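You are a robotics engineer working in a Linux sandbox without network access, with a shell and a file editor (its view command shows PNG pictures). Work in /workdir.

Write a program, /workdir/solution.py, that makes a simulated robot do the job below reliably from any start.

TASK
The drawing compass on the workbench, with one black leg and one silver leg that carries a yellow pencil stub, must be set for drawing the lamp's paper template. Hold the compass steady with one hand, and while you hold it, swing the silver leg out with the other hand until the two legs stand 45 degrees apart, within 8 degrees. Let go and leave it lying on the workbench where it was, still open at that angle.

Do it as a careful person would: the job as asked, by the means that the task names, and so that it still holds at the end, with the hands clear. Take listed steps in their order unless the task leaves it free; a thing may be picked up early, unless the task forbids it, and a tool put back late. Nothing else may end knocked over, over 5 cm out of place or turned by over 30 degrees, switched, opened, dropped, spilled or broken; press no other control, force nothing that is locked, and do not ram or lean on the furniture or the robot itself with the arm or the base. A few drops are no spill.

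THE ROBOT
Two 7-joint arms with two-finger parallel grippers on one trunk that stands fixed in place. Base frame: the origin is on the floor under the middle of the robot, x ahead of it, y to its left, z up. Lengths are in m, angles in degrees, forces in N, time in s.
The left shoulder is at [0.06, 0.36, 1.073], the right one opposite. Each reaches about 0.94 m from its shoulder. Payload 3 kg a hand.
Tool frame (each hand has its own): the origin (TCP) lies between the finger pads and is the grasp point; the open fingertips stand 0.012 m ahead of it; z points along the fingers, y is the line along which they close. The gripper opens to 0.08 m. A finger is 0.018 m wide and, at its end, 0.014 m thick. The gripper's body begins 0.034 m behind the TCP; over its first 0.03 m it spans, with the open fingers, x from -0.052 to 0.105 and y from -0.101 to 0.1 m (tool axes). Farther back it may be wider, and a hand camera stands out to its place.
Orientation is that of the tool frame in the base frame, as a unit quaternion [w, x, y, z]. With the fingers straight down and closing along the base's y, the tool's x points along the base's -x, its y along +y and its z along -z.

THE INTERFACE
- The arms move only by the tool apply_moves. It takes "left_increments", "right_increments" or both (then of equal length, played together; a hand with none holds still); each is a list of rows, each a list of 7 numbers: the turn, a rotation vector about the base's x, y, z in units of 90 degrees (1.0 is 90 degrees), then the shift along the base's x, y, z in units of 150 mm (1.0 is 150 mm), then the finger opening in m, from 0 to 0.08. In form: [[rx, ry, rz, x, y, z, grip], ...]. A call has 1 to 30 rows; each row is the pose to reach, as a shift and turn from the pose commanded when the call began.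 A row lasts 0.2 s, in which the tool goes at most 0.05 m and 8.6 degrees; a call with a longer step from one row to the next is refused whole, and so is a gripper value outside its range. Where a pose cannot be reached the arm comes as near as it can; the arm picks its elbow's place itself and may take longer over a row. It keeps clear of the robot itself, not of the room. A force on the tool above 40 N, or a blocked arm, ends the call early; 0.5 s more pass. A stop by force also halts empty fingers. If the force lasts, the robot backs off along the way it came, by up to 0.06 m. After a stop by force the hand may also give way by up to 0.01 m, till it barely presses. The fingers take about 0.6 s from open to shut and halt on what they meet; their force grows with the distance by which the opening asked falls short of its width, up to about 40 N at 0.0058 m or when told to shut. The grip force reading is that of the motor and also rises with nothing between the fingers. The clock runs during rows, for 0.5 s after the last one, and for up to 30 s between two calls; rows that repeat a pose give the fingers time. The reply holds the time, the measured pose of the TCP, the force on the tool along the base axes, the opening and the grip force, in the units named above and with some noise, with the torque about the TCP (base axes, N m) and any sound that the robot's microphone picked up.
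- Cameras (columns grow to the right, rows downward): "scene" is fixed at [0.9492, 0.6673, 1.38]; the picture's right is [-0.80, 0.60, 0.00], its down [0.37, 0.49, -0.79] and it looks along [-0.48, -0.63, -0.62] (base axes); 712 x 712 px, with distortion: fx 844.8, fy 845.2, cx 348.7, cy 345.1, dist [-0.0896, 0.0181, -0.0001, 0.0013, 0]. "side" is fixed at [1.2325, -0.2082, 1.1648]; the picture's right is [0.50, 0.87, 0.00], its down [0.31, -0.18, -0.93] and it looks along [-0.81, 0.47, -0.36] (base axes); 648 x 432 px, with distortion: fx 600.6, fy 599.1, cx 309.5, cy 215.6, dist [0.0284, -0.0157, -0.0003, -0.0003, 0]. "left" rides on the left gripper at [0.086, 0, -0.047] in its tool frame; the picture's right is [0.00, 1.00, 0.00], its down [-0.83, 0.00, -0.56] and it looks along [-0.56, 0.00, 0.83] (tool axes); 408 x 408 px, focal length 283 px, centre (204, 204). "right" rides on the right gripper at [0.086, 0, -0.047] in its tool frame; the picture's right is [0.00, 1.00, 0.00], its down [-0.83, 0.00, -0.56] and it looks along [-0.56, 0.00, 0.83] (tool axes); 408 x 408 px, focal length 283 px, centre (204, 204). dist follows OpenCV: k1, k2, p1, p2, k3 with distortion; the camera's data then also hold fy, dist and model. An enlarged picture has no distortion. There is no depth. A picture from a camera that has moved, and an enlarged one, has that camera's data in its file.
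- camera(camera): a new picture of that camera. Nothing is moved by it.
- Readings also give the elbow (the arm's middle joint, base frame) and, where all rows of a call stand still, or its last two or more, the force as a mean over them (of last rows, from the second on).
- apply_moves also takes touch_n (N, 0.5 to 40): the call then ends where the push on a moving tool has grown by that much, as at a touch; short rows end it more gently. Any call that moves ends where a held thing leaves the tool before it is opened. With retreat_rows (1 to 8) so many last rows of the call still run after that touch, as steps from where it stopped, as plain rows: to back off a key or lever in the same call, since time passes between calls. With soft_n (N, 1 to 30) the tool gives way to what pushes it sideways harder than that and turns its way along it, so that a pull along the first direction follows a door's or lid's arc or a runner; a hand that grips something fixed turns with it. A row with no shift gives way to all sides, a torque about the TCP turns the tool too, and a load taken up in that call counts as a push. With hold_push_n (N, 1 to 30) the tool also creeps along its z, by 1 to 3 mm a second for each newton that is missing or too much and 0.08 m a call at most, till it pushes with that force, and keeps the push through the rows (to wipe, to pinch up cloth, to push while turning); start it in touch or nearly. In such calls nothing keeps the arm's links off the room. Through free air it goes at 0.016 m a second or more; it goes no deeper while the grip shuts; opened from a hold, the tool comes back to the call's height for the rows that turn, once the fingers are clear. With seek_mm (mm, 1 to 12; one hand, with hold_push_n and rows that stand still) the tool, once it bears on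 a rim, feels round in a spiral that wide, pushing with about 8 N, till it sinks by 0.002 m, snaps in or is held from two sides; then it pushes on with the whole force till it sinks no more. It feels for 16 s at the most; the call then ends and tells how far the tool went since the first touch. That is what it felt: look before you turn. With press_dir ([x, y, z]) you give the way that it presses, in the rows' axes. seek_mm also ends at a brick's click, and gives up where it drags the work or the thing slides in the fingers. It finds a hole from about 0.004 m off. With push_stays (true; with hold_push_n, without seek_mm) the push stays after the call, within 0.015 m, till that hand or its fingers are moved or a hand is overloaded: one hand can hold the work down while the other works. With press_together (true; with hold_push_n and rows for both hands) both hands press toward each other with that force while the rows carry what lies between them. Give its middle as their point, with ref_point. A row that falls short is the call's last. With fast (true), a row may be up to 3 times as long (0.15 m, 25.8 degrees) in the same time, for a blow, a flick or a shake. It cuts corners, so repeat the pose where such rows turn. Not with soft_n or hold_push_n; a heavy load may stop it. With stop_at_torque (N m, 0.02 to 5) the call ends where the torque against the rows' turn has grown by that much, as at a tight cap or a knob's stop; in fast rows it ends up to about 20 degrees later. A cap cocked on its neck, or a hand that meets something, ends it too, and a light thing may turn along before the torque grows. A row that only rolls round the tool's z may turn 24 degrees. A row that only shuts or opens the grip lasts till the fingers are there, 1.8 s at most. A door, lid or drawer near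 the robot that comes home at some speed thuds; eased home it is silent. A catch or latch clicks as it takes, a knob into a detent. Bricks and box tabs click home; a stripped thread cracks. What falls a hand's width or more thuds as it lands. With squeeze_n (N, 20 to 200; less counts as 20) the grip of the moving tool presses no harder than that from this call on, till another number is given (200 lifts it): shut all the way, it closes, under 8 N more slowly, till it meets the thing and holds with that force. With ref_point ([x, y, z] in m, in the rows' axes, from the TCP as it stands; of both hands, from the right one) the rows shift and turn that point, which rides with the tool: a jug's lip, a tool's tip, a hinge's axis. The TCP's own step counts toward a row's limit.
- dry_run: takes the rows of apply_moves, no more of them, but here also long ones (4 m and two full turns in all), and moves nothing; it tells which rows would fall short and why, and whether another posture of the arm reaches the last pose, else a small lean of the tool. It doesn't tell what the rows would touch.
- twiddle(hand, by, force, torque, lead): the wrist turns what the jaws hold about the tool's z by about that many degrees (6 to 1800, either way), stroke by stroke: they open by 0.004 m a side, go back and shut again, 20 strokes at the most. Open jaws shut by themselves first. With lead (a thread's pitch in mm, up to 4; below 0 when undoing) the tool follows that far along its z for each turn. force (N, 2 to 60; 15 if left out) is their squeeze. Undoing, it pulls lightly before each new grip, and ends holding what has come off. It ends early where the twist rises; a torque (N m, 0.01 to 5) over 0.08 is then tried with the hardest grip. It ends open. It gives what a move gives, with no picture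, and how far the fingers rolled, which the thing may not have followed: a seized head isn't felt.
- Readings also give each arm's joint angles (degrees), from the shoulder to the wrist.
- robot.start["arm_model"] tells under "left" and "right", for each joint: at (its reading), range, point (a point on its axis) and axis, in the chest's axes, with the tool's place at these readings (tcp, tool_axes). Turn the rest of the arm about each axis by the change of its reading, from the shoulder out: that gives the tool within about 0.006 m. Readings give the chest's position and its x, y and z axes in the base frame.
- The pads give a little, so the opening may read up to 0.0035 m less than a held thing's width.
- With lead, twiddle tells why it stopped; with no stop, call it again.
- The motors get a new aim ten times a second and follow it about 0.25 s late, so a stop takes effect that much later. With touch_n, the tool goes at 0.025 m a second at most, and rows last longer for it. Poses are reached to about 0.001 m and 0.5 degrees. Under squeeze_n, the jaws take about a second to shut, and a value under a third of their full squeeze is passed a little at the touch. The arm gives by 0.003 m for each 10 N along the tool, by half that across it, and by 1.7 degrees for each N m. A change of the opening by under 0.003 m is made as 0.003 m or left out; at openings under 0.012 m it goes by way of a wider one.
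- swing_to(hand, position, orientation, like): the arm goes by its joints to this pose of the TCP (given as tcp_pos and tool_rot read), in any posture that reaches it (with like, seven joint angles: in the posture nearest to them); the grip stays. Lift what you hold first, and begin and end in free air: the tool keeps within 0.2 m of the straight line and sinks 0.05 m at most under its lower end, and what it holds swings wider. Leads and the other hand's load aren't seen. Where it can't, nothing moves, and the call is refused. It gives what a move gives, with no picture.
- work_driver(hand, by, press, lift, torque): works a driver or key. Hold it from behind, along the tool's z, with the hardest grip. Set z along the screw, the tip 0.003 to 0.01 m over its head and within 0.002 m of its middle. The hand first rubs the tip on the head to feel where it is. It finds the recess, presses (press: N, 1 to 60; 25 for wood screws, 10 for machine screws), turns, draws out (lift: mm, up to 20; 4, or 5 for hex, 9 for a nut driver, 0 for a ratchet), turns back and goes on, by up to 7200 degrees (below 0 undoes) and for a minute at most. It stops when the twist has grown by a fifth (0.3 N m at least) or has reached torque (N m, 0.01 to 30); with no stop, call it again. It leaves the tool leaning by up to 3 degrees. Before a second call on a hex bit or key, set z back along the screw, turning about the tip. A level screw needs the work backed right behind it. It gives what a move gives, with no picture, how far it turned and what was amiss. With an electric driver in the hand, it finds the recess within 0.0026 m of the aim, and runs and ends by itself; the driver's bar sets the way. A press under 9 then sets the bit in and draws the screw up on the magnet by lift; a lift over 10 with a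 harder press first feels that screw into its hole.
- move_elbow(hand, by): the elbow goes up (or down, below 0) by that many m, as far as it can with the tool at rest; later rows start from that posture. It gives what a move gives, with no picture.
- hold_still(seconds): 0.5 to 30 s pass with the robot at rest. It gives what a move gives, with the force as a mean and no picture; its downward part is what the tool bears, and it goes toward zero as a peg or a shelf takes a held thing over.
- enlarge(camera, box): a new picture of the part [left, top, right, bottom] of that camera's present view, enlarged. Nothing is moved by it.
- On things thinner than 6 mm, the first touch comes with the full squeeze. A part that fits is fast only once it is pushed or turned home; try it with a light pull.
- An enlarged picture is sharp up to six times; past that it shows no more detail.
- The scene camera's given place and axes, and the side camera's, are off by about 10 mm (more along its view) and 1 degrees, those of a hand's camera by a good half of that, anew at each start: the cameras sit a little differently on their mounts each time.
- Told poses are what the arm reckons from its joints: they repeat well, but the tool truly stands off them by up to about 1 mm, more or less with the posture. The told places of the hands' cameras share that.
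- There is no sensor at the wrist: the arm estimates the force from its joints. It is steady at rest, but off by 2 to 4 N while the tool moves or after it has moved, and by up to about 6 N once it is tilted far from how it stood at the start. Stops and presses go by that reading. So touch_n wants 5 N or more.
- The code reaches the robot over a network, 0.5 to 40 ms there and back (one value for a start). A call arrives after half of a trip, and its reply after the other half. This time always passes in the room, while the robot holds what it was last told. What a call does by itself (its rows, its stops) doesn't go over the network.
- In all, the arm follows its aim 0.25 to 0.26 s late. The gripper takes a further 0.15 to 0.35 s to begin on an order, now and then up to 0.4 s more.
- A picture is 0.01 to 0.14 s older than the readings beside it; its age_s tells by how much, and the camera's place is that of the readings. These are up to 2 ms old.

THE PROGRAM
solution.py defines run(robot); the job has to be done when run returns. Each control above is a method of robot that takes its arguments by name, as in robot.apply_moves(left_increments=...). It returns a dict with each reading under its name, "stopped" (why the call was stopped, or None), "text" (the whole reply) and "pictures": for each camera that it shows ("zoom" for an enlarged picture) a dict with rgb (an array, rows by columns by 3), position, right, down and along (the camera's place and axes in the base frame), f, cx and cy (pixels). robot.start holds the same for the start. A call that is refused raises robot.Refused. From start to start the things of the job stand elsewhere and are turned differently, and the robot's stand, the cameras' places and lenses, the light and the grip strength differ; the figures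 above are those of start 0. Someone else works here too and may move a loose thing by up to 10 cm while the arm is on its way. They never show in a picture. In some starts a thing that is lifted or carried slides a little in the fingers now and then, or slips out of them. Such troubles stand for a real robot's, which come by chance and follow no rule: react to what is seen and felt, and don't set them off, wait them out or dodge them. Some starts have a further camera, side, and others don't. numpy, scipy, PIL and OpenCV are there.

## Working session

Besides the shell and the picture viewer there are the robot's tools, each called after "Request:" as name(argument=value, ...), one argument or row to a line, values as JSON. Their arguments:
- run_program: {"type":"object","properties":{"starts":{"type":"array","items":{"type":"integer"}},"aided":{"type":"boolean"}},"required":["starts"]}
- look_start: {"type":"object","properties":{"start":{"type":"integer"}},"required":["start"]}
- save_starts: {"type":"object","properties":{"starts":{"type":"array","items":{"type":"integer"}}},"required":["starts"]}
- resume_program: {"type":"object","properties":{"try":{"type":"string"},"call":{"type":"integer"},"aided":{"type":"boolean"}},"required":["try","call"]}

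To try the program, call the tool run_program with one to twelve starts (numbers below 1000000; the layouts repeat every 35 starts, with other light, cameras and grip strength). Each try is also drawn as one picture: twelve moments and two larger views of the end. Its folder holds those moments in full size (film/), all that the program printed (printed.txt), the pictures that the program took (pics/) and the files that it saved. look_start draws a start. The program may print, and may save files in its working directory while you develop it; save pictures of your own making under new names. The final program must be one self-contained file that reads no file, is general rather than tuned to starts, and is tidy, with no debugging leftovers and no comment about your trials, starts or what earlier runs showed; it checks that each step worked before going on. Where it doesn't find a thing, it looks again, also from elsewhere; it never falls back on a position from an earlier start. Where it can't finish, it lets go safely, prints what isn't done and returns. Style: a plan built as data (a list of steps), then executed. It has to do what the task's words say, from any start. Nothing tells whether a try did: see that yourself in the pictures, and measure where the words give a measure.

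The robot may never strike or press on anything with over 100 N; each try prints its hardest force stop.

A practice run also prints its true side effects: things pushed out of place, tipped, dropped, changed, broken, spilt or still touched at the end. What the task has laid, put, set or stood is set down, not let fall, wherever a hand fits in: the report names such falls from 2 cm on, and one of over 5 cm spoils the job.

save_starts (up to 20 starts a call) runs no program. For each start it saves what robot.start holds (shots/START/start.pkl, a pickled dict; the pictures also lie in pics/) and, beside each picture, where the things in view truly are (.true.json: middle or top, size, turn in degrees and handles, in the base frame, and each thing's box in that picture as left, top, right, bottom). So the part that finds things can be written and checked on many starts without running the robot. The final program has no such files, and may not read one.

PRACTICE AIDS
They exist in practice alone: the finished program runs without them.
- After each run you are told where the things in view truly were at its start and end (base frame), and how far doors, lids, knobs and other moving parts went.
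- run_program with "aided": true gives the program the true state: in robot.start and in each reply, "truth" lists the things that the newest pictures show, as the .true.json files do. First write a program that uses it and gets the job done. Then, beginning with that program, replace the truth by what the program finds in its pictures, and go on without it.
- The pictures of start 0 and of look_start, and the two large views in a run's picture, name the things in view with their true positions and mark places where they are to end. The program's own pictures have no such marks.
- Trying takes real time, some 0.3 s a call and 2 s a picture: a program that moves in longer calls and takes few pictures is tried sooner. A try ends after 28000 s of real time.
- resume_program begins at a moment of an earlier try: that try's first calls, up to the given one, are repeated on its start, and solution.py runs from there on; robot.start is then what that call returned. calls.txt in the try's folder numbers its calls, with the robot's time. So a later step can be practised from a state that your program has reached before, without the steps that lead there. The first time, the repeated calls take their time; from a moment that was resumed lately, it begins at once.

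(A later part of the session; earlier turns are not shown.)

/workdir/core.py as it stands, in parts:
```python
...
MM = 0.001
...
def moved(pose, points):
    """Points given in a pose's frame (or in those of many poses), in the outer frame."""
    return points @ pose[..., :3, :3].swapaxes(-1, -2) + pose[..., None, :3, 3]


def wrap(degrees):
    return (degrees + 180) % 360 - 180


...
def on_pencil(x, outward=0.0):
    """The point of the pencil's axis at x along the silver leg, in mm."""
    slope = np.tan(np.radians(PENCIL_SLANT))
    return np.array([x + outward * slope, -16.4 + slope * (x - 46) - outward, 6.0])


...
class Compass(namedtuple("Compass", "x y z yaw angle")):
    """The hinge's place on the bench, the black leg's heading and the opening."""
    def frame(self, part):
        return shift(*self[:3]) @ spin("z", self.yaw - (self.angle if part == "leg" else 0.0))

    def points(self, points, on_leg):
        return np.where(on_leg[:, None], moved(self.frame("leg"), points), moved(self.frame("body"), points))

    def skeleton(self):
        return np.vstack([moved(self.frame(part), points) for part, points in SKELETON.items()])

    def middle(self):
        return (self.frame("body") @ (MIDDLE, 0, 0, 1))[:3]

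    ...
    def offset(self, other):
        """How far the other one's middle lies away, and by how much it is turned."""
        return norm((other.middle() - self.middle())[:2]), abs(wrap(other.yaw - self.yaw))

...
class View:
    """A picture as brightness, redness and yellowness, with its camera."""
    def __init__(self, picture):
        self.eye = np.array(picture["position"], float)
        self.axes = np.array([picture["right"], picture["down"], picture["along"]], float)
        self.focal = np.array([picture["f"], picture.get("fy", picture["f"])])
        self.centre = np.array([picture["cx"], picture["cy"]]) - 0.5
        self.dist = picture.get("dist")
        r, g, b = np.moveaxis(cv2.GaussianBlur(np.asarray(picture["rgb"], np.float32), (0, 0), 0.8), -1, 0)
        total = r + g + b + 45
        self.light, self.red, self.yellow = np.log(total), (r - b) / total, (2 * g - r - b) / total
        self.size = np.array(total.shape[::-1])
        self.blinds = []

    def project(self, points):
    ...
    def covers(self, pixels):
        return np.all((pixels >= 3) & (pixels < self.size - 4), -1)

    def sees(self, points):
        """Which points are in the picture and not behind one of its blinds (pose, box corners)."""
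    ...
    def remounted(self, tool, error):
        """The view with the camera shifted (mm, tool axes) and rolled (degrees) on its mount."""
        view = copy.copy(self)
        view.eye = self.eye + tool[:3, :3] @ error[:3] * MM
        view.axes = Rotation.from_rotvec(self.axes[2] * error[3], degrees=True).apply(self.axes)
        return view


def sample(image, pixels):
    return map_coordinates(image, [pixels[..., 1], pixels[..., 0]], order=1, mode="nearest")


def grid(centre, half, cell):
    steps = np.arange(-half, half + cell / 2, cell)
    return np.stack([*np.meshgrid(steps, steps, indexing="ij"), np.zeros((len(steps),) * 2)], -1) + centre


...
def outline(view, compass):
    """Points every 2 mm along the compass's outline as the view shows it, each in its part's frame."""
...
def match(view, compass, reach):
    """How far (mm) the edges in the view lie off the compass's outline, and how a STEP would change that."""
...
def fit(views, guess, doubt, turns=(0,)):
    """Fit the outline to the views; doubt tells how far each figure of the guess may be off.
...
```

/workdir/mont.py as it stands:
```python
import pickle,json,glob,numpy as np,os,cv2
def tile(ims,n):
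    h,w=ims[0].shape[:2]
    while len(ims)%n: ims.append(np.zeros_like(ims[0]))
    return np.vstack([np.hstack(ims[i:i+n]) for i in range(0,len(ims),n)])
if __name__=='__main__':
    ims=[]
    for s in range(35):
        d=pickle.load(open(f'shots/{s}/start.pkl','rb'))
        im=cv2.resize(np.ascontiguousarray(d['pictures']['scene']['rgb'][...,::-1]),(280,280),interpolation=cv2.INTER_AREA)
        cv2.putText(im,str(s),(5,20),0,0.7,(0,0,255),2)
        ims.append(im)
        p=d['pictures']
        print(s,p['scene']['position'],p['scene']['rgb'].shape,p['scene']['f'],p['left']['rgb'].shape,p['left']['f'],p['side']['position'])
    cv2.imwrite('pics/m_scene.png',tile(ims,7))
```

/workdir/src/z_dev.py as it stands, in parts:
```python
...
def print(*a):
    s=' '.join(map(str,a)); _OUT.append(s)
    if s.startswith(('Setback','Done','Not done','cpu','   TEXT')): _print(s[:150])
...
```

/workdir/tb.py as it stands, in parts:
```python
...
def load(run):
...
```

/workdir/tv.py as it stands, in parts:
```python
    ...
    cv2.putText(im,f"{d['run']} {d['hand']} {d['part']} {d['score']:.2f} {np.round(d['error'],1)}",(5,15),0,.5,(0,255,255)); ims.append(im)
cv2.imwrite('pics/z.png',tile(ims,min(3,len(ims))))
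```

```bash
cd /workdir && cat > tw.py <<'E'
import pickle,sys
from core import *
from mont import tile
L=pickle.load(open(f'runs/{sys.argv[1]}/log.pkl','rb')); ims=[]
for i,x in enumerate(L):
    if x[0]=='pic':
        t=Compass(*x[3]) if x[3] else None; v=View(x[2]); vis=t is not None and bool(v.covers(v.project(t.middle())))
        print(i,'pic',x[1],np.round(x[2]['position'],2),'in view' if vis else '')
        if x[1]!='zoom' and (x[1] in('scene','side') or L[i+2][0]=='fit'):
            im=cv2.resize(np.ascontiguousarray(x[2]['rgb'][...,::-1]),(408,408)); cv2.putText(im,str(i),(5,15),0,.5,(0,255,255)); ims.append(im)
    if x[0]=='fit': print('      fit',x[1],np.round(x[2],3).tolist(),round(x[4],2),np.round(x[5],3).tolist())
print(t); cv2.imwrite('pics/z.png',tile(ims[:12],4))
E
python tw.py 020_start76 | head -100
```

```text
0 pic left [0.33 0.45 1.11] in view
2 pic right [ 0.33 -0.45  1.11] 
4 pic scene [0.94 0.64 1.45] in view
      fit 1 [0.843, 0.138, 0.78, 156.0, 8.0] 0.75 [0.842, 0.143, 0.79, 158.393, 12.144]
      fit 1 [0.855, 0.18, 0.84, 156.0, 8.0] 0.75 [0.843, 0.145, 0.792, 158.346, 12.061]
      fit 1 [0.828, 0.093, 0.72, 156.0, 12.0] 0.72 [0.841, 0.138, 0.783, 158.469, 12.307]
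8 pic left [0.58 0.27 1.09] in view
10 pic left [0.56 0.18 1.09] in view
12 pic left [0.64 0.21 1.09] in view
      fit 3 [0.827, 0.152, 0.78, 152.0, 8.0] 0.48 [0.83, 0.151, 0.78, 140.257, -3.923]
      fit 3 [0.845, 0.149, 0.75, 152.0, 8.0] 0.48 [0.83, 0.151, 0.78, 140.256, -3.925]
      fit 3 [0.815, 0.157, 0.81, 156.0, 8.0] 0.46 [0.83, 0.152, 0.783, 156.645, 10.347]
17 pic side [ 0.77 -0.56  1.1 ] in view
      fit 1 [0.825, -0.017, 0.84, 156.0, 12.0] 0.84 [0.829, 0.147, 0.768, 156.658, 13.081]
      fit 1 [0.93, 0.25, 0.9, 80.0, 8.0] 0.23 [0.944, 0.32, 0.883, 80.349, 6.212]
      fit 1 [0.825, 0.118, 0.78, 156.0, 16.0] 0.82 [0.829, 0.15, 0.766, 156.989, 13.364]
21 pic left [0.57 0.27 1.09] in view
23 pic left [0.54 0.18 1.09] in view
25 pic left [0.63 0.21 1.09] in view
      fit 3 [0.832, 0.149, 0.78, 152.0, 8.0] 0.48 [0.83, 0.151, 0.779, 140.122, -3.866]
      fit 3 [0.849, 0.147, 0.75, 152.0, 8.0] 0.48 [0.83, 0.151, 0.779, 140.126, -3.858]
      fit 3 [0.817, 0.154, 0.81, 152.0, 4.0] 0.48 [0.83, 0.151, 0.779, 140.088, -3.912]
30 pic left [0.59 0.26 1.09] in view
32 pic left [0.56 0.17 1.09] in view
34 pic left [0.64 0.19 1.09] in view
      fit 3 [0.83, 0.15, 0.78, 152.0, 8.0] 0.48 [0.83, 0.15, 0.779, 140.231, -3.737]
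      fit 3 [0.818, 0.155, 0.81, 156.0, 8.0] 0.45 [0.83, 0.15, 0.78, 143.514, -0.399]
      fit 3 [0.845, 0.15, 0.75, 152.0, 8.0] 0.48 [0.83, 0.15, 0.779, 140.229, -3.735]
39 pic right [ 0.56 -0.16  1.09] in view
41 pic right [ 0.59 -0.26  1.09] 
43 pic right [ 0.64 -0.19  1.09] 
      fit 3 [1.055, -0.307, 0.84, 92.0, 12.0] 0.32 [1.155, -0.317, 0.78, 91.447, 18.603]
      fit 3 [1.035, -0.162, 0.87, 352.0, 76.0] 0.17 [1.152, -0.153, 0.811, 351.92, 88.985]
      fit 3 [0.983, -0.165, 0.9, 352.0, 76.0] 0.09 [1.016, -0.161, 0.88, 352.754, 73.678]
48 pic zoom [ 0.64 -0.19  1.09] 
      fit 1 [1.155, -0.317, 0.78, 91.447, 18.603] 0.42 [1.167, -0.321, 0.77, 90.115, 19.219]
50 pic left [0.56 0.44 1.09] 
52 pic left [0.57 0.34 1.09] in view
54 pic left [0.64 0.39 1.09] 
      fit 3 [0.785, 0.175, 0.66, 328.0, 0.0] 0.18 [0.772, 0.192, 0.686, 325.544, -2.934]
      fit 3 [0.778, 0.19, 0.69, 328.0, 0.0] 0.16 [0.775, 0.187, 0.688, 328.943, -2.325]
      fit 3 [0.765, 0.208, 0.72, 328.0, 0.0] 0.17 [0.748, 0.23, 0.764, 324.453, -6.224]
59 pic right [ 0.57 -0.34  1.09] 
61 pic right [ 0.56 -0.44  1.09] 
63 pic right [ 0.64 -0.39  1.09] 
      fit 3 [1.05, -0.337, 0.84, 88.0, 12.0] 0.4 [1.162, -0.311, 0.776, 91.284, 18.832]
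      fit 3 [1.003, -0.352, 0.87, 88.0, 8.0] 0.38 [1.16, -0.315, 0.777, 91.296, 18.43]
      fit 3 [0.953, -0.362, 0.9, 88.0, 4.0] 0.19 [0.961, -0.364, 0.898, 89.345, -0.684]
68 pic zoom [ 0.64 -0.39  1.09] 
      fit 1 [1.162, -0.311, 0.776, 91.284, 18.832] 0.34 [1.167, -0.313, 0.774, 92.88, 17.496]
70 pic left [0.42 0.28 1.09] in view
72 pic left [0.38 0.18 1.09] in view
74 pic left [0.47 0.21 1.09] in view
      fit 3 [0.83, 0.15, 0.78, 152.0, 8.0] 0.62 [0.833, 0.15, 0.776, 155.938, 12.642]
      fit 3 [0.863, 0.148, 0.75, 152.0, 8.0] 0.61 [0.833, 0.15, 0.776, 155.946, 12.65]
      fit 3 [0.8, 0.155, 0.81, 156.0, 8.0] 0.62 [0.833, 0.15, 0.776, 155.983, 12.717]
79 pic zoom [0.47 0.21 1.09] in view
      fit 1 [0.833, 0.15, 0.776, 155.938, 12.642] 0.77 [0.833, 0.151, 0.776, 155.494, 10.268]
81 pic left [0.64 0.29 0.86] in view
      fit 1 [0.835, 0.182, 0.776, 163.716, 11.455] 0.1 [0.836, 0.176, 0.776, 163.288, 13.518]
84 pic left [0.57 0.3  1.09] in view
86 pic left [0.55 0.2  1.09] in view
88 pic left [0.63 0.23 1.09] in view
      fit 3 [0.828, 0.151, 0.78, 152.0, 8.0] 0.47 [0.829, 0.152, 0.78, 140.095, -4.195]
      fit 3 [0.816, 0.159, 0.81, 156.0, 8.0] 0.46 [0.829, 0.152, 0.783, 156.444, 10.644]
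      fit 3 [0.848, 0.146, 0.75, 152.0, 8.0] 0.46 [0.829, 0.152, 0.782, 156.447, 10.652]
93 pic scene [0.94 0.64 1.45] in view
      fit 1 [0.843, 0.138, 0.78, 156.0, 8.0] 0.77 [0.842, 0.143, 0.79, 158.384, 12.152]
      fit 1 [0.855, 0.18, 0.84, 156.0, 8.0] 0.76 [0.843, 0.145, 0.793, 158.311, 12.051]
      fit 1 [0.825, 0.093, 0.72, 156.0, 12.0] 0.74 [0.842, 0.139, 0.785, 158.455, 12.249]
97 pic left [0.58 0.27 1.09] in view
99 pic left [0.56 0.17 1.09] in view
101 pic left [0.64 0.2  1.09] in view
      fit 3 [0.827, 0.152, 0.78, 152.0, 8.0] 0.47 [0.83, 0.151, 0.779, 140.234, -3.826]
      fit 3 [0.844, 0.15, 0.75, 152.0, 8.0] 0.47 [0.83, 0.151, 0.779, 140.249, -3.8]
      fit 3 [0.817, 0.155, 0.81, 152.0, 4.0] 0.47 [0.83, 0.151, 0.779, 140.231, -3.82]
106 pic side [ 0.77 -0.56  1.1 ] in view
      fit 1 [0.825, -0.017, 0.84, 156.0, 12.0] 0.78 [0.829, 0.144, 0.769, 156.688, 12.814]
      fit 1 [0.93, 0.248, 0.9, 80.0, 8.0] 0.25 [0.956, 0.344, 0.877, 94.796, 17.416]
      fit 1 [0.825, 0.118, 0.78, 156.0, 16.0] 0.73 [0.829, 0.15, 0.766, 156.941, 12.904]
110 pic left [0.57 0.27 1.09] in view
112 pic left [0.54 0.18 1.09] in view
114 pic left [0.62 0.21 1.09] in view
      fit 3 [0.829, 0.152, 0.78, 152.0, 8.0] 0.48 [0.831, 0.151, 0.778, 140.37, -3.793]
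      fit 3 [0.846, 0.149, 0.75, 152.0, 8.0] 0.48 [0.831, 0.151, 0.778, 140.379, -3.782]
      fit 3 [0.816, 0.157, 0.81, 156.0, 8.0] 0.48 [0.831, 0.151, 0.778, 140.399, -3.767]
119 pic left [0.59 0.26 1.09] in view
121 pic left [0.56 0.16 1.09] in view
123 pic left [0.64 0.19 1.09] in view
      fit 3 [0.83, 0.15, 0.78, 152.0, 8.0] 0.47 [0.83, 0.151, 0.779, 140.155, -3.884]
      fit 3 [0.818, 0.155, 0.81, 156.0, 8.0] 0.48 [0.83, 0.151, 0.779, 140.164, -3.903]
      fit 3 [0.845, 0.15, 0.75, 152.0, 8.0] 0.48 [0.83, 0.151, 0.779, 140.175, -3.889]
128 pic right [ 0.56 -0.16  1.09] in view
130 pic right [ 0.59 -0.26  1.09] 
132 pic right [ 0.64 -0.19  1.09] 
      fit 3 [1.053, -0.302, 0.84, 88.0, 12.0] 0.33 [1.153, -0.311, 0.781, 91.199, 19.499]
      fit 3 [1.035, -0.162, 0.87, 352.0, 76.0] 0.18 [1.151, -0.152, 0.809, 352.096, 86.693]
      fit 3 [0.985, -0.165, 0.9, 352.0, 76.0] 0.1 [1.018, -0.162, 0.881, 357.241, 80.503]
137 pic zoom [ 0.64 -0.19  1.09] 
      fit 1 [1.153, -0.311, 0.781, 91.199, 19.499] 0.36 [1.168, -0.319, 0.769, 89.961, 24.532]Exception ignored on flushing sys.stdout:
BrokenPipeError: [Errno 32] Broken pipe
```

View /workdir/pics/z.png

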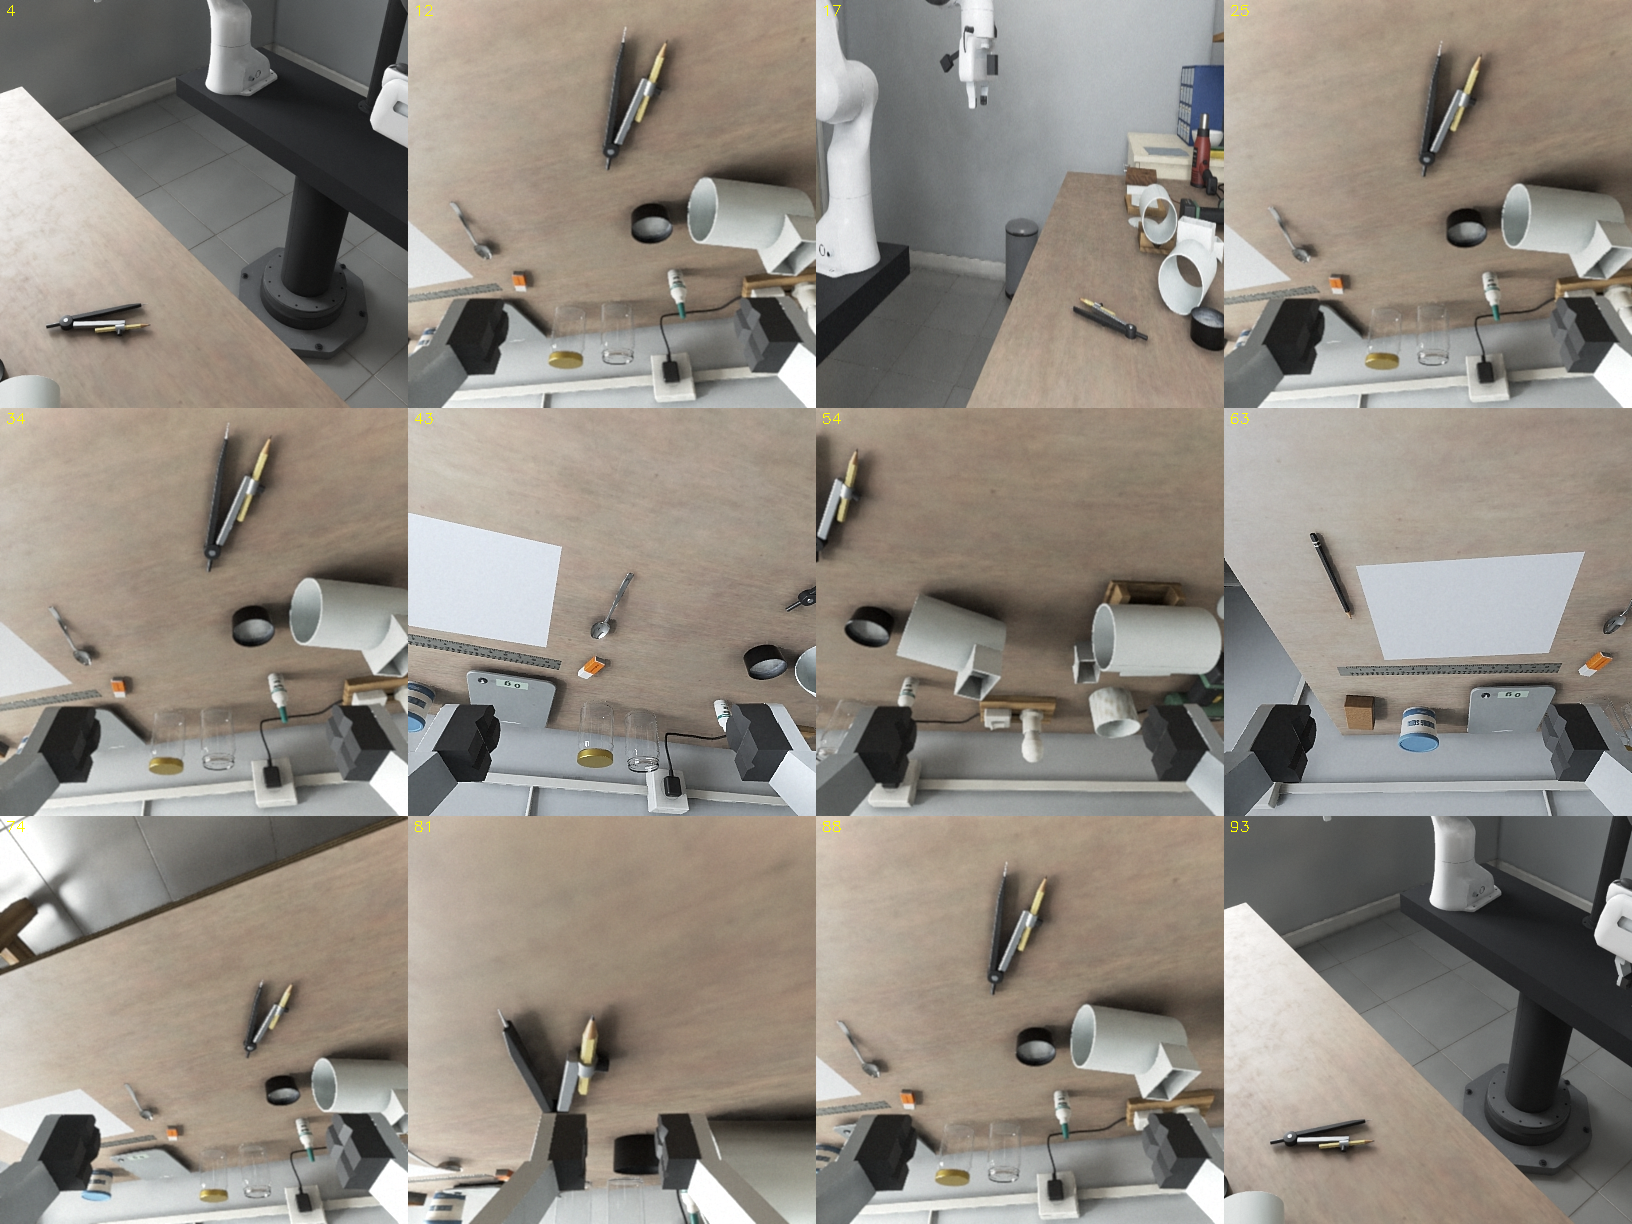

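```bash
cd /workdir && cat > tu.py <<'E'
import pickle,sys,glob
from core import *
from mont import tile
def triples(pat):
    for run in sorted(glob.glob('runs/'+pat)):
        L=pickle.load(open(run+'/log.pkl','rb'))
        for i,x in enumerate(L):
            if x[0]=='fit' and x[1]==3 and L[i-1][0]=='look' and L[i-2][3]:
                looks=[i-1,i-3,i-5]; err=L[i-1][5]; tool=L[i-1][2]
                yield dict(run=run[5:],i=i,truth=Compass(*L[i-2][3]),pics=[L[j-1][2] for j in looks],views=[View(L[j-1][2]).remounted(tool,err) for j in looks],roughs=[Compass(*L[j][2]) for j in range(i,i+3) if L[j][0]=='fit' and L[j][1]==3],err=err)
def draw(pic,view,c,k=6):
    line=outline(view,c); P=c.points(line.points,line.on_leg); px=view.project(P); m=match(view,c,2.5)
    mid=view.project(c.middle()); x0,y0=np.maximum(mid-(55,85),0).astype(int)
    im=cv2.resize(np.ascontiguousarray(pic['rgb'][y0:y0+170,x0:x0+110,::-1]),None,fx=k,fy=k,interpolation=cv2.INTER_CUBIC)
    px=px[view.sees(P)]
    for p,mi,w in zip(px,m.misses,m.weights):
        u=((p-(x0,y0)+0.5)*k).astype(int); cv2.circle(im,tuple(map(int,u)),2,(0,255,0) if abs(mi)<1 and w>0.6 else (0,0,255) if w>0.6 else (255,0,0),-1)
    return im
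if __name__=='__main__':
    s=next(triples(sys.argv[1])); t=s['truth']; print(t,s['err']); ims=[]
    D=np.array([0.1,0.1,0.02,30,30])
    for g,turns in ((t,(0,)),(s['roughs'][0],(0,-4,4,-8,8,13))):
        sc,c=fit(s['views'],g,D,turns); print(sc,np.round(c,3))
        ims+=[draw(s['pics'][0],s['views'][0],c),draw(s['pics'][1],s['views'][1],c)][:1]
    ims.append(draw(s['pics'][0],s['views'][0],t))
    cv2.imwrite('pics/z.png',np.hstack(ims))
E
python tu.py 020_start76
```

```text
Compass(x=0.831, y=0.152, z=0.78, yaw=157.0, angle=12.0) [-2.18516263 -2.25412495 -0.70665651  0.13128045]
0.4577922077922078 [8.30000e-01 1.52000e-01 7.83000e-01 1.56651e+02 1.03560e+01]
0.48189014992293683 [  0.83    0.151   0.78  140.257  -3.923]
```

View /workdir/pics/z.png

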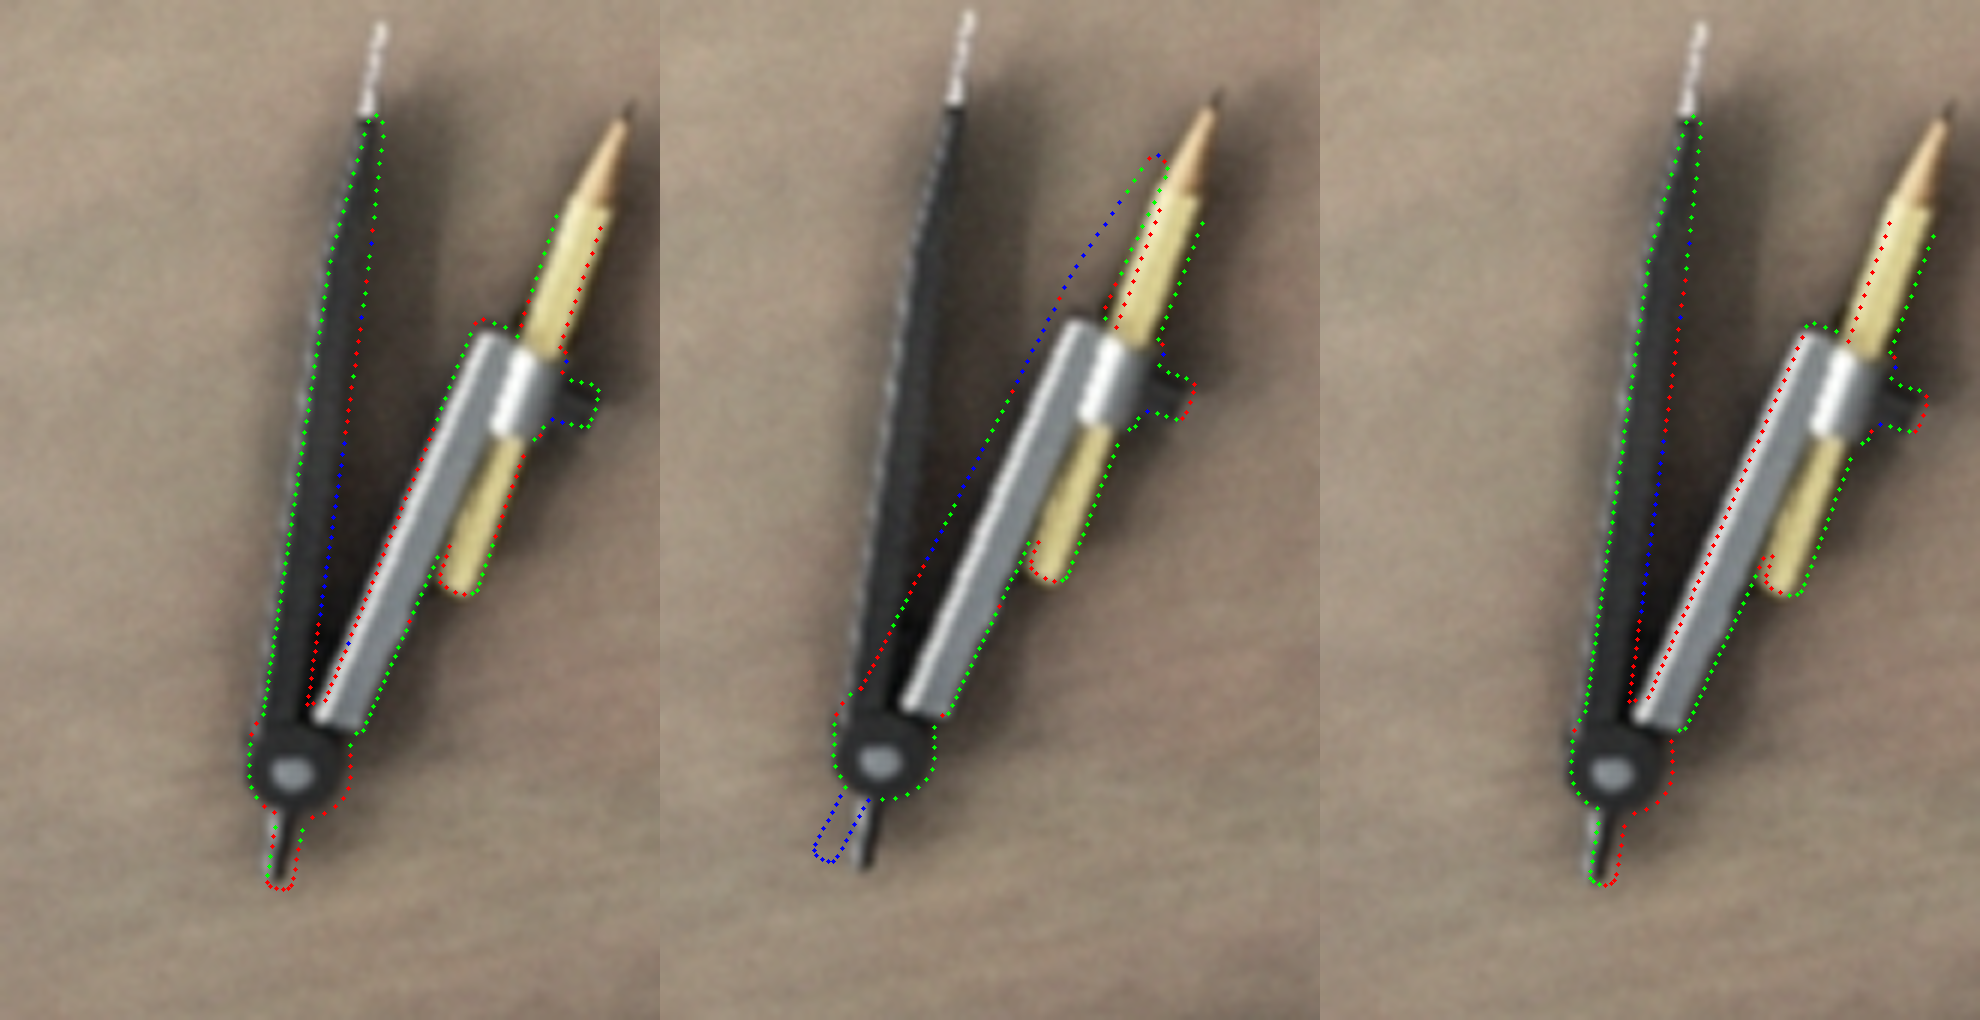

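```bash
cd /workdir && cat > tu2.py <<'E'
from tu import *
D=np.array([0.1,0.1,0.02,30,30])
out=[]
k,n=int(sys.argv[2]),int(sys.argv[3])
for j,s in enumerate(triples(sys.argv[1])):
    if j%n!=k: continue
    cands=[]
    far=s['truth'].offset(s['roughs'][0])[0]>0.06
    if far and j%3: continue
    for r in s['roughs'][:2]:
        for turn in (0,-4,4,-8,8,13):
            sc,c=fit(s['views'],r,D,(turn,)); cands.append((sc,tuple(c),turn))
    out.append((s['run'],s['i'],tuple(s['truth']),cands))
pickle.dump(out,open(f'pics/cand{k}.pkl','wb'))
E
(OMP_NUM_THREADS=1 timeout 570 python tu2.py '0[12][07-9]_*' 0 2 & OMP_NUM_THREADS=1 timeout 570 python tu2.py '0[12][07-9]_*' 1 2; wait); ls -la pics/cand*
```

```text
Traceback (most recent call last):
  File "/workdir/tu2.py", line 5, in <module>
    for j,s in enumerate(triples(sys.argv[1])):
               ~~~~~~~~~^^^^^^^^^^^^^^^^^^^^^^
  File "/workdir/tu.py", line 10, in triples
    yield dict(run=run[5:],i=i,truth=Compass(*L[i-2][3]),pics=[L[j-1][2] for j in looks],views=[View(L[j-1][2]).remounted(tool,err) for j in looks],roughs=[Compass(*L[j][2]) for j in range(i,i+3) if L[j][0]=='fit' and L[j][1]==3],err=err)
                                                                                                                                                                                                       ~^^^
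IndexError: list index out of range
Traceback (most recent call last):
  File "/workdir/tu2.py", line 5, in <module>
    for j,s in enumerate(triples(sys.argv[1])):
               ~~~~~~~~~^^^^^^^^^^^^^^^^^^^^^^
  File "/workdir/tu.py", line 10, in triples
    yield dict(run=run[5:],i=i,truth=Compass(*L[i-2][3]),pics=[L[j-1][2] for j in looks],views=[View(L[j-1][2]).remounted(tool,err) for j in looks],roughs=[Compass(*L[j][2]) for j in range(i,i+3) if L[j][0]=='fit' and L[j][1]==3],err=err)
                                                                                                                                                                                                       ~^^^
IndexError: list index out of range
ls: cannot access 'pics/cand*': No such file or directory
```

```bash
cd /workdir && sed -i 's/range(i,i+3) if/range(i,min(i+3,len(L))) if/' tu.py && (OMP_NUM_THREADS=1 timeout 570 python tu2.py '0[12][07-9]_*' 0 2 & OMP_NUM_THREADS=1 timeout 570 python tu2.py '0[12][07-9]_*' 1 2; wait); ls -la pics/cand*
```

```text
-rw-r--r-- 1 agent agent 101968 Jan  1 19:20 pics/cand0.pkl
-rw-r--r-- 1 agent agent 110679 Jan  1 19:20 pics/cand1.pkl
```

```bash
cd /workdir && cat > tu3.py <<'E'
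from tu import *
C={(r,i):(t,c) for k in (0,1) for r,i,t,c in pickle.load(open(f'pics/cand{k}.pkl','rb'))}
BLACK=np.vstack([np.linspace((-28,0,7),(-7,0,7),7),np.linspace((14,5,7),(108,5,7),20)])*MM
LEAD=np.array([on_pencil(x) for x in (*range(52,78,4),*range(97,114,3))])*MM
def filling(view,compass,du,yu):
    around=view.project(grid(compass.middle(),0.09,0.015).reshape(-1,3))
    def share(image,part,points,unit):
        px=view.project(moved(compass.frame(part),points))
        return np.mean(np.clip((sample(image,px)-np.median(sample(image,around)))/unit,0,1)*view.covers(px))
    return share(view.light,'body',BLACK,-du),share(view.yellow,'leg',LEAD,yu)
rows=[]
for s in triples('0[12][07-9]_*'):
    if (s['run'],s['i']) not in C: continue
    t,cands=C[s['run'],s['i']]; t=Compass(*t)
    for sc,c,turn in cands:
        c=Compass(*c); f=np.mean([filling(v,c,1.0,0.08) for v in s['views']],0)
        vis=all(v.covers(v.project(t.skeleton())).all() for v in s['views'][:1]) and t.x>0 and abs(t.angle-54.6)>0.3
        rows.append((s['run'],s['i'],vis,sc,*f,t.offset(c)[0]*1e3,wrap(c.yaw-t.yaw),c.angle-t.angle,turn))
pickle.dump(rows,open('pics/rows.pkl','wb'))
E
python tu3.py; cat > tu4.py <<'E'
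import pickle,itertools,numpy as np
rows=pickle.load(open('pics/rows.pkl','rb'))
G={}
for r in rows: G.setdefault(r[:2],[]).append(r[2:])
for name,f in (('edges',lambda a:a[:,1]),('e*sqrt',lambda a:a[:,1]*np.sqrt(a[:,2]*a[:,3])),('e*d',lambda a:a[:,1]*a[:,2]),('e*d*y',lambda a:a[:,1]*a[:,2]*a[:,3]),('e+d*y',lambda a:(a[:,1]+a[:,2]*a[:,3])/2),('e+d+y',lambda a:(a[:,1]+a[:,2]+a[:,3])/3)):
    T=[];F=[]
    for k,v in G.items():
        a=np.array(v,float); s=f(a); b=a[s.argmax()]
        (T if b[4]<25 else F).append((round(s.max(),2),k[0],int(b[0]),*np.round(b[1:7],2).tolist()))
    E=np.abs(np.array([t[7:9] for t in T if t[2]]))
    print(name,len(T),len(F),'err mean',E.mean(0).round(2),'n>2',(E[:,1]>2).sum(),'max',E.max(0))
    print('  low true',[ (float(t[0]),t[1]) for t in sorted(T) if t[2]][:6]); print('  high false',[(float(t[0]),t[1],t[4:6]) for t in sorted(F)[::-1][:5]])
a=np.array([r[2:] for r in rows],float); ok=(a[:,4]<8)&(np.abs(a[:,6])<1.5)&(a[:,0]>0)
print(np.percentile(a[ok,1:4],[0,5,50,95],axis=0).round(2))
E
python tu4.py
```

```text
edges 139 48 err mean [1.47 1.53] n>2 10 max [18.49 17.03]
  low true [(0.47, '020_start76'), (0.47, '020_start76'), (0.48, '017_start54'), (0.48, '020_start76'), (0.48, '020_start76'), (0.48, '020_start76')]
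  high false [(0.4, '020_start76', (0.78, 0.41)), (0.4, '019_start248', (0.16, 0.23)), (0.38, '019_start248', (0.33, 0.29)), (0.38, '019_start248', (0.13, 0.23)), (0.36, '019_start248', (0.31, 0.3))]
e*sqrt 139 48 err mean [0.38 0.58] n>2 1 max [2.32 2.12]
  low true [(0.35, '020_start76'), (0.35, '020_start76'), (0.35, '020_start76'), (0.36, '017_start47'), (0.36, '017_start54'), (0.36, '020_start76')]
  high false [(0.22, '020_start76', (0.78, 0.41)), (0.17, '020_start76', (0.76, 0.35)), (0.13, '010_start3', (0.56, 0.24)), (0.12, '019_start248', (0.33, 0.29)), (0.12, '019_start248', (0.4, 0.27))]
e*d 139 48 err mean [0.37 0.57] n>2 1 max [1.38 2.12]
  low true [(0.34, '020_start76'), (0.35, '020_start76'), (0.35, '020_start76'), (0.36, '017_start54'), (0.36, '020_start76'), (0.36, '020_start76')]
  high false [(0.31, '020_start76', (0.78, 0.41)), (0.25, '020_start76', (0.76, 0.35)), (0.2, '010_start3', (0.56, 0.24)), (0.16, '019_start248', (0.61, 0.28)), (0.16, '019_start248', (0.6, 0.31))]
e*d*y 140 47 err mean [0.37 0.57] n>2 1 max [1.38 2.12]
  low true [(0.23, '017_start47'), (0.26, '020_start75'), (0.27, '017_start54'), (0.27, '020_start76'), (0.28, '010_start5'), (0.28, '017_start44')]
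  high false [(0.13, '020_start76', (0.78, 0.41)), (0.09, '020_start76', (0.76, 0.35)), (0.05, '019_start248', (0.61, 0.28)), (0.05, '019_start248', (0.6, 0.31)), (0.05, '010_start3', (0.56, 0.24))]
e+d*y 139 48 err mean [0.38 0.58] n>2 2 max [1.78 2.12]
  low true [(0.49, '017_start47'), (0.51, '020_start75'), (0.52, '010_start5'), (0.52, '017_start54'), (0.53, '017_start44'), (0.53, '020_start76')]
  high false [(0.36, '020_start76', (0.78, 0.41)), (0.3, '020_start76', (0.76, 0.35)), (0.25, '010_start3', (0.56, 0.24)), (0.24, '019_start248', (0.33, 0.29)), (0.23, '019_start248', (0.31, 0.3))]
e+d+y 140 47 err mean [0.38 0.59] n>2 2 max [1.78 2.12]
  low true [(0.64, '020_start75'), (0.65, '017_start47'), (0.66, '010_start5'), (0.66, '017_start44'), (0.66, '017_start54'), (0.66, '020_start76')]
  high false [(0.53, '020_start76', (0.78, 0.41)), (0.48, '020_start76', (0.76, 0.35)), (0.39, '019_start248', (0.61, 0.28)), (0.39, '019_start248', (0.6, 0.31)), (0.39, '010_start3', (0.56, 0.24))]
[[0.43 0.68 0.58]
 [0.5  0.7  0.68]
 [0.66 0.85 0.79]
 [0.88 0.97 0.88]]
```

```bash
cd /workdir && cat > te2.py <<'E'
import re,glob
R={}
for run in sorted(glob.glob('runs/0[12][06-9]_*')):
    if run[5:8] in('010',): continue
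    try: L=open(run+'/dev.txt').read().split('\n')
    except: continue
    n=int(run.split('start')[1])
    if n==248 and '019' in run: continue
    for l in L:
        m=re.match(r'survey \((\S+) .*edge (\S+) (\S+)',l)
        if m: R.setdefault(n%35,[]).append('%.3f%s'%(float(m[2]),'*' if abs(float(m[1])-0.3-float(m[2]))<0.008 else ''))
        m=re.match(r'  slide .*true=\((\S+)',l)
        if m: R.setdefault(n%35,[]).append('(%s)'%m[1])
for k in sorted(R): print(k,*R[k][:14])
E
python te2.py; cat te.py
```

```text
0 0.633 (0.707) (0.770) 0.633 0.635 (0.709) (0.773) 0.634
1 0.537* (0.795) (0.835) 0.539* 0.538* (0.797) (0.838) 0.542*
2 0.582 0.582
3 0.831 0.832 0.833 (0.836) (0.878) 0.832 0.832 (0.915) 0.831 (0.835) (0.878) 0.831 0.830 (0.912)
4 0.682 (0.838) 0.684 (0.817) (0.856) 0.681 0.684 (0.840) 0.684 (0.823) (0.856) 0.684
5 0.635 (0.689) 0.634 0.631 0.631 (0.686) 0.631
6 0.486* (0.648) (0.787) 0.490* 0.581 0.580 (0.645) (0.785) 0.484*
7 0.634 (0.702) (0.702) 0.631 0.633 (0.687) (0.681) 0.633
8 0.633 (0.800) 0.631 (0.718) (0.818) 0.631 0.632 (0.799) 0.632 (0.718) (0.816) 0.630
9 0.577* (0.834) (0.877) 0.582* 0.578* (0.816) (0.875) 0.579*
10 0.583 (0.683) (0.703) 0.583 0.581 0.581 (0.682) (0.705) 0.582
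11 0.632 (0.714) (0.776) 0.631 0.634 0.632 (0.714) (0.779) 0.632
12 0.630 (0.685) (0.698) 0.631 (0.721) 0.630 0.632 (0.725) (0.720) 0.631 0.632 0.633 (0.726) (0.725)
13 0.682 (0.774) (0.769) 0.683 0.681 0.680 (0.734) (0.754) 0.679
14 0.581 (0.669) (0.670) 0.582
15 0.628 0.629 0.631 0.629 0.630
16 0.639 (0.811) (0.870) 0.639
17 0.630 (0.691) (0.693) 0.630
18 0.632 (0.725) (0.765) 0.633
19 0.583 (0.757) (0.755) 0.585
20 0.631 (0.784) (0.804) 0.631
21 0.631 (0.704) (0.704) 0.631
22 0.635 0.633
23 0.582 (0.714) (0.757) 0.581
24 0.553* (0.832) (0.852) 0.554*
25 0.638 (0.722) (0.824) 0.636
26 0.582 (0.673) (0.669) 0.584
27 0.581 (0.690) (0.699) 0.581 0.581 (0.710) (0.712) 0.582
28 0.682 (0.761) (0.761) 0.682
29 0.583 0.583
30 0.635 (0.709) (0.711) 0.633
31 0.633 (0.736) (0.796) 0.633
32 0.630 (0.776) (0.770) 0.631
33 0.496* (0.777) (0.797) 0.504*
34 0.582 (0.705) (0.728) 0.580
import sys,glob
from core import *
from tb import load
def prof(view, compass):
    out=[]
    for slant in np.arange(-15, 15.1, 1.5):
        pose = shift(*compass.middle()) @ spin("z", slant)
        points = moved(pose, grid(np.zeros(3), 0.3, CELL)[:130])
        (light, seen), (red, _) = (view.from_above(image, points) for image in (view.light, view.red))
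        seen = seen[4:] & seen[:-4]
        s=np.zeros(126)
        for row in np.flatnonzero(seen.sum(1) > 60):
            s[row] = sum(abs(np.median((image[row + 4] - image[row])[seen[row]])) / unit for image, unit in ((light, 0.3), (red, 0.04)))
        out.append((s.max(),slant,s,points[2:-2,120,0]))
    return max(out,key=lambda x:x[0])
rows=[]
for run in sorted(glob.glob('runs/009_*')+glob.glob('runs/010_*')):
    D=[d for d in load(run[5:]) if 'hand' in d and d['tool'][2,3]>1.0]
    for k in range(0,min(len(D),9 if run.endswith('_start3') else 3),3):
        d=D[k]; c=D[k+2]['truth']._replace(z=0.781)
        v=View(d['pic']).remounted(d['tool'],D[k+2]['error'])
        rows.append((run[5:],prof(v,c),front_edge(v,c)[0][0]))
for n,(m,sl,s,x),e in rows:
    i=s.argmax(); print('%-12s %4.1f %.3f'%(n,sl,e),' '.join('%3.0f'%(v*10) for v in s[max(i-8,0):i+22]))
```

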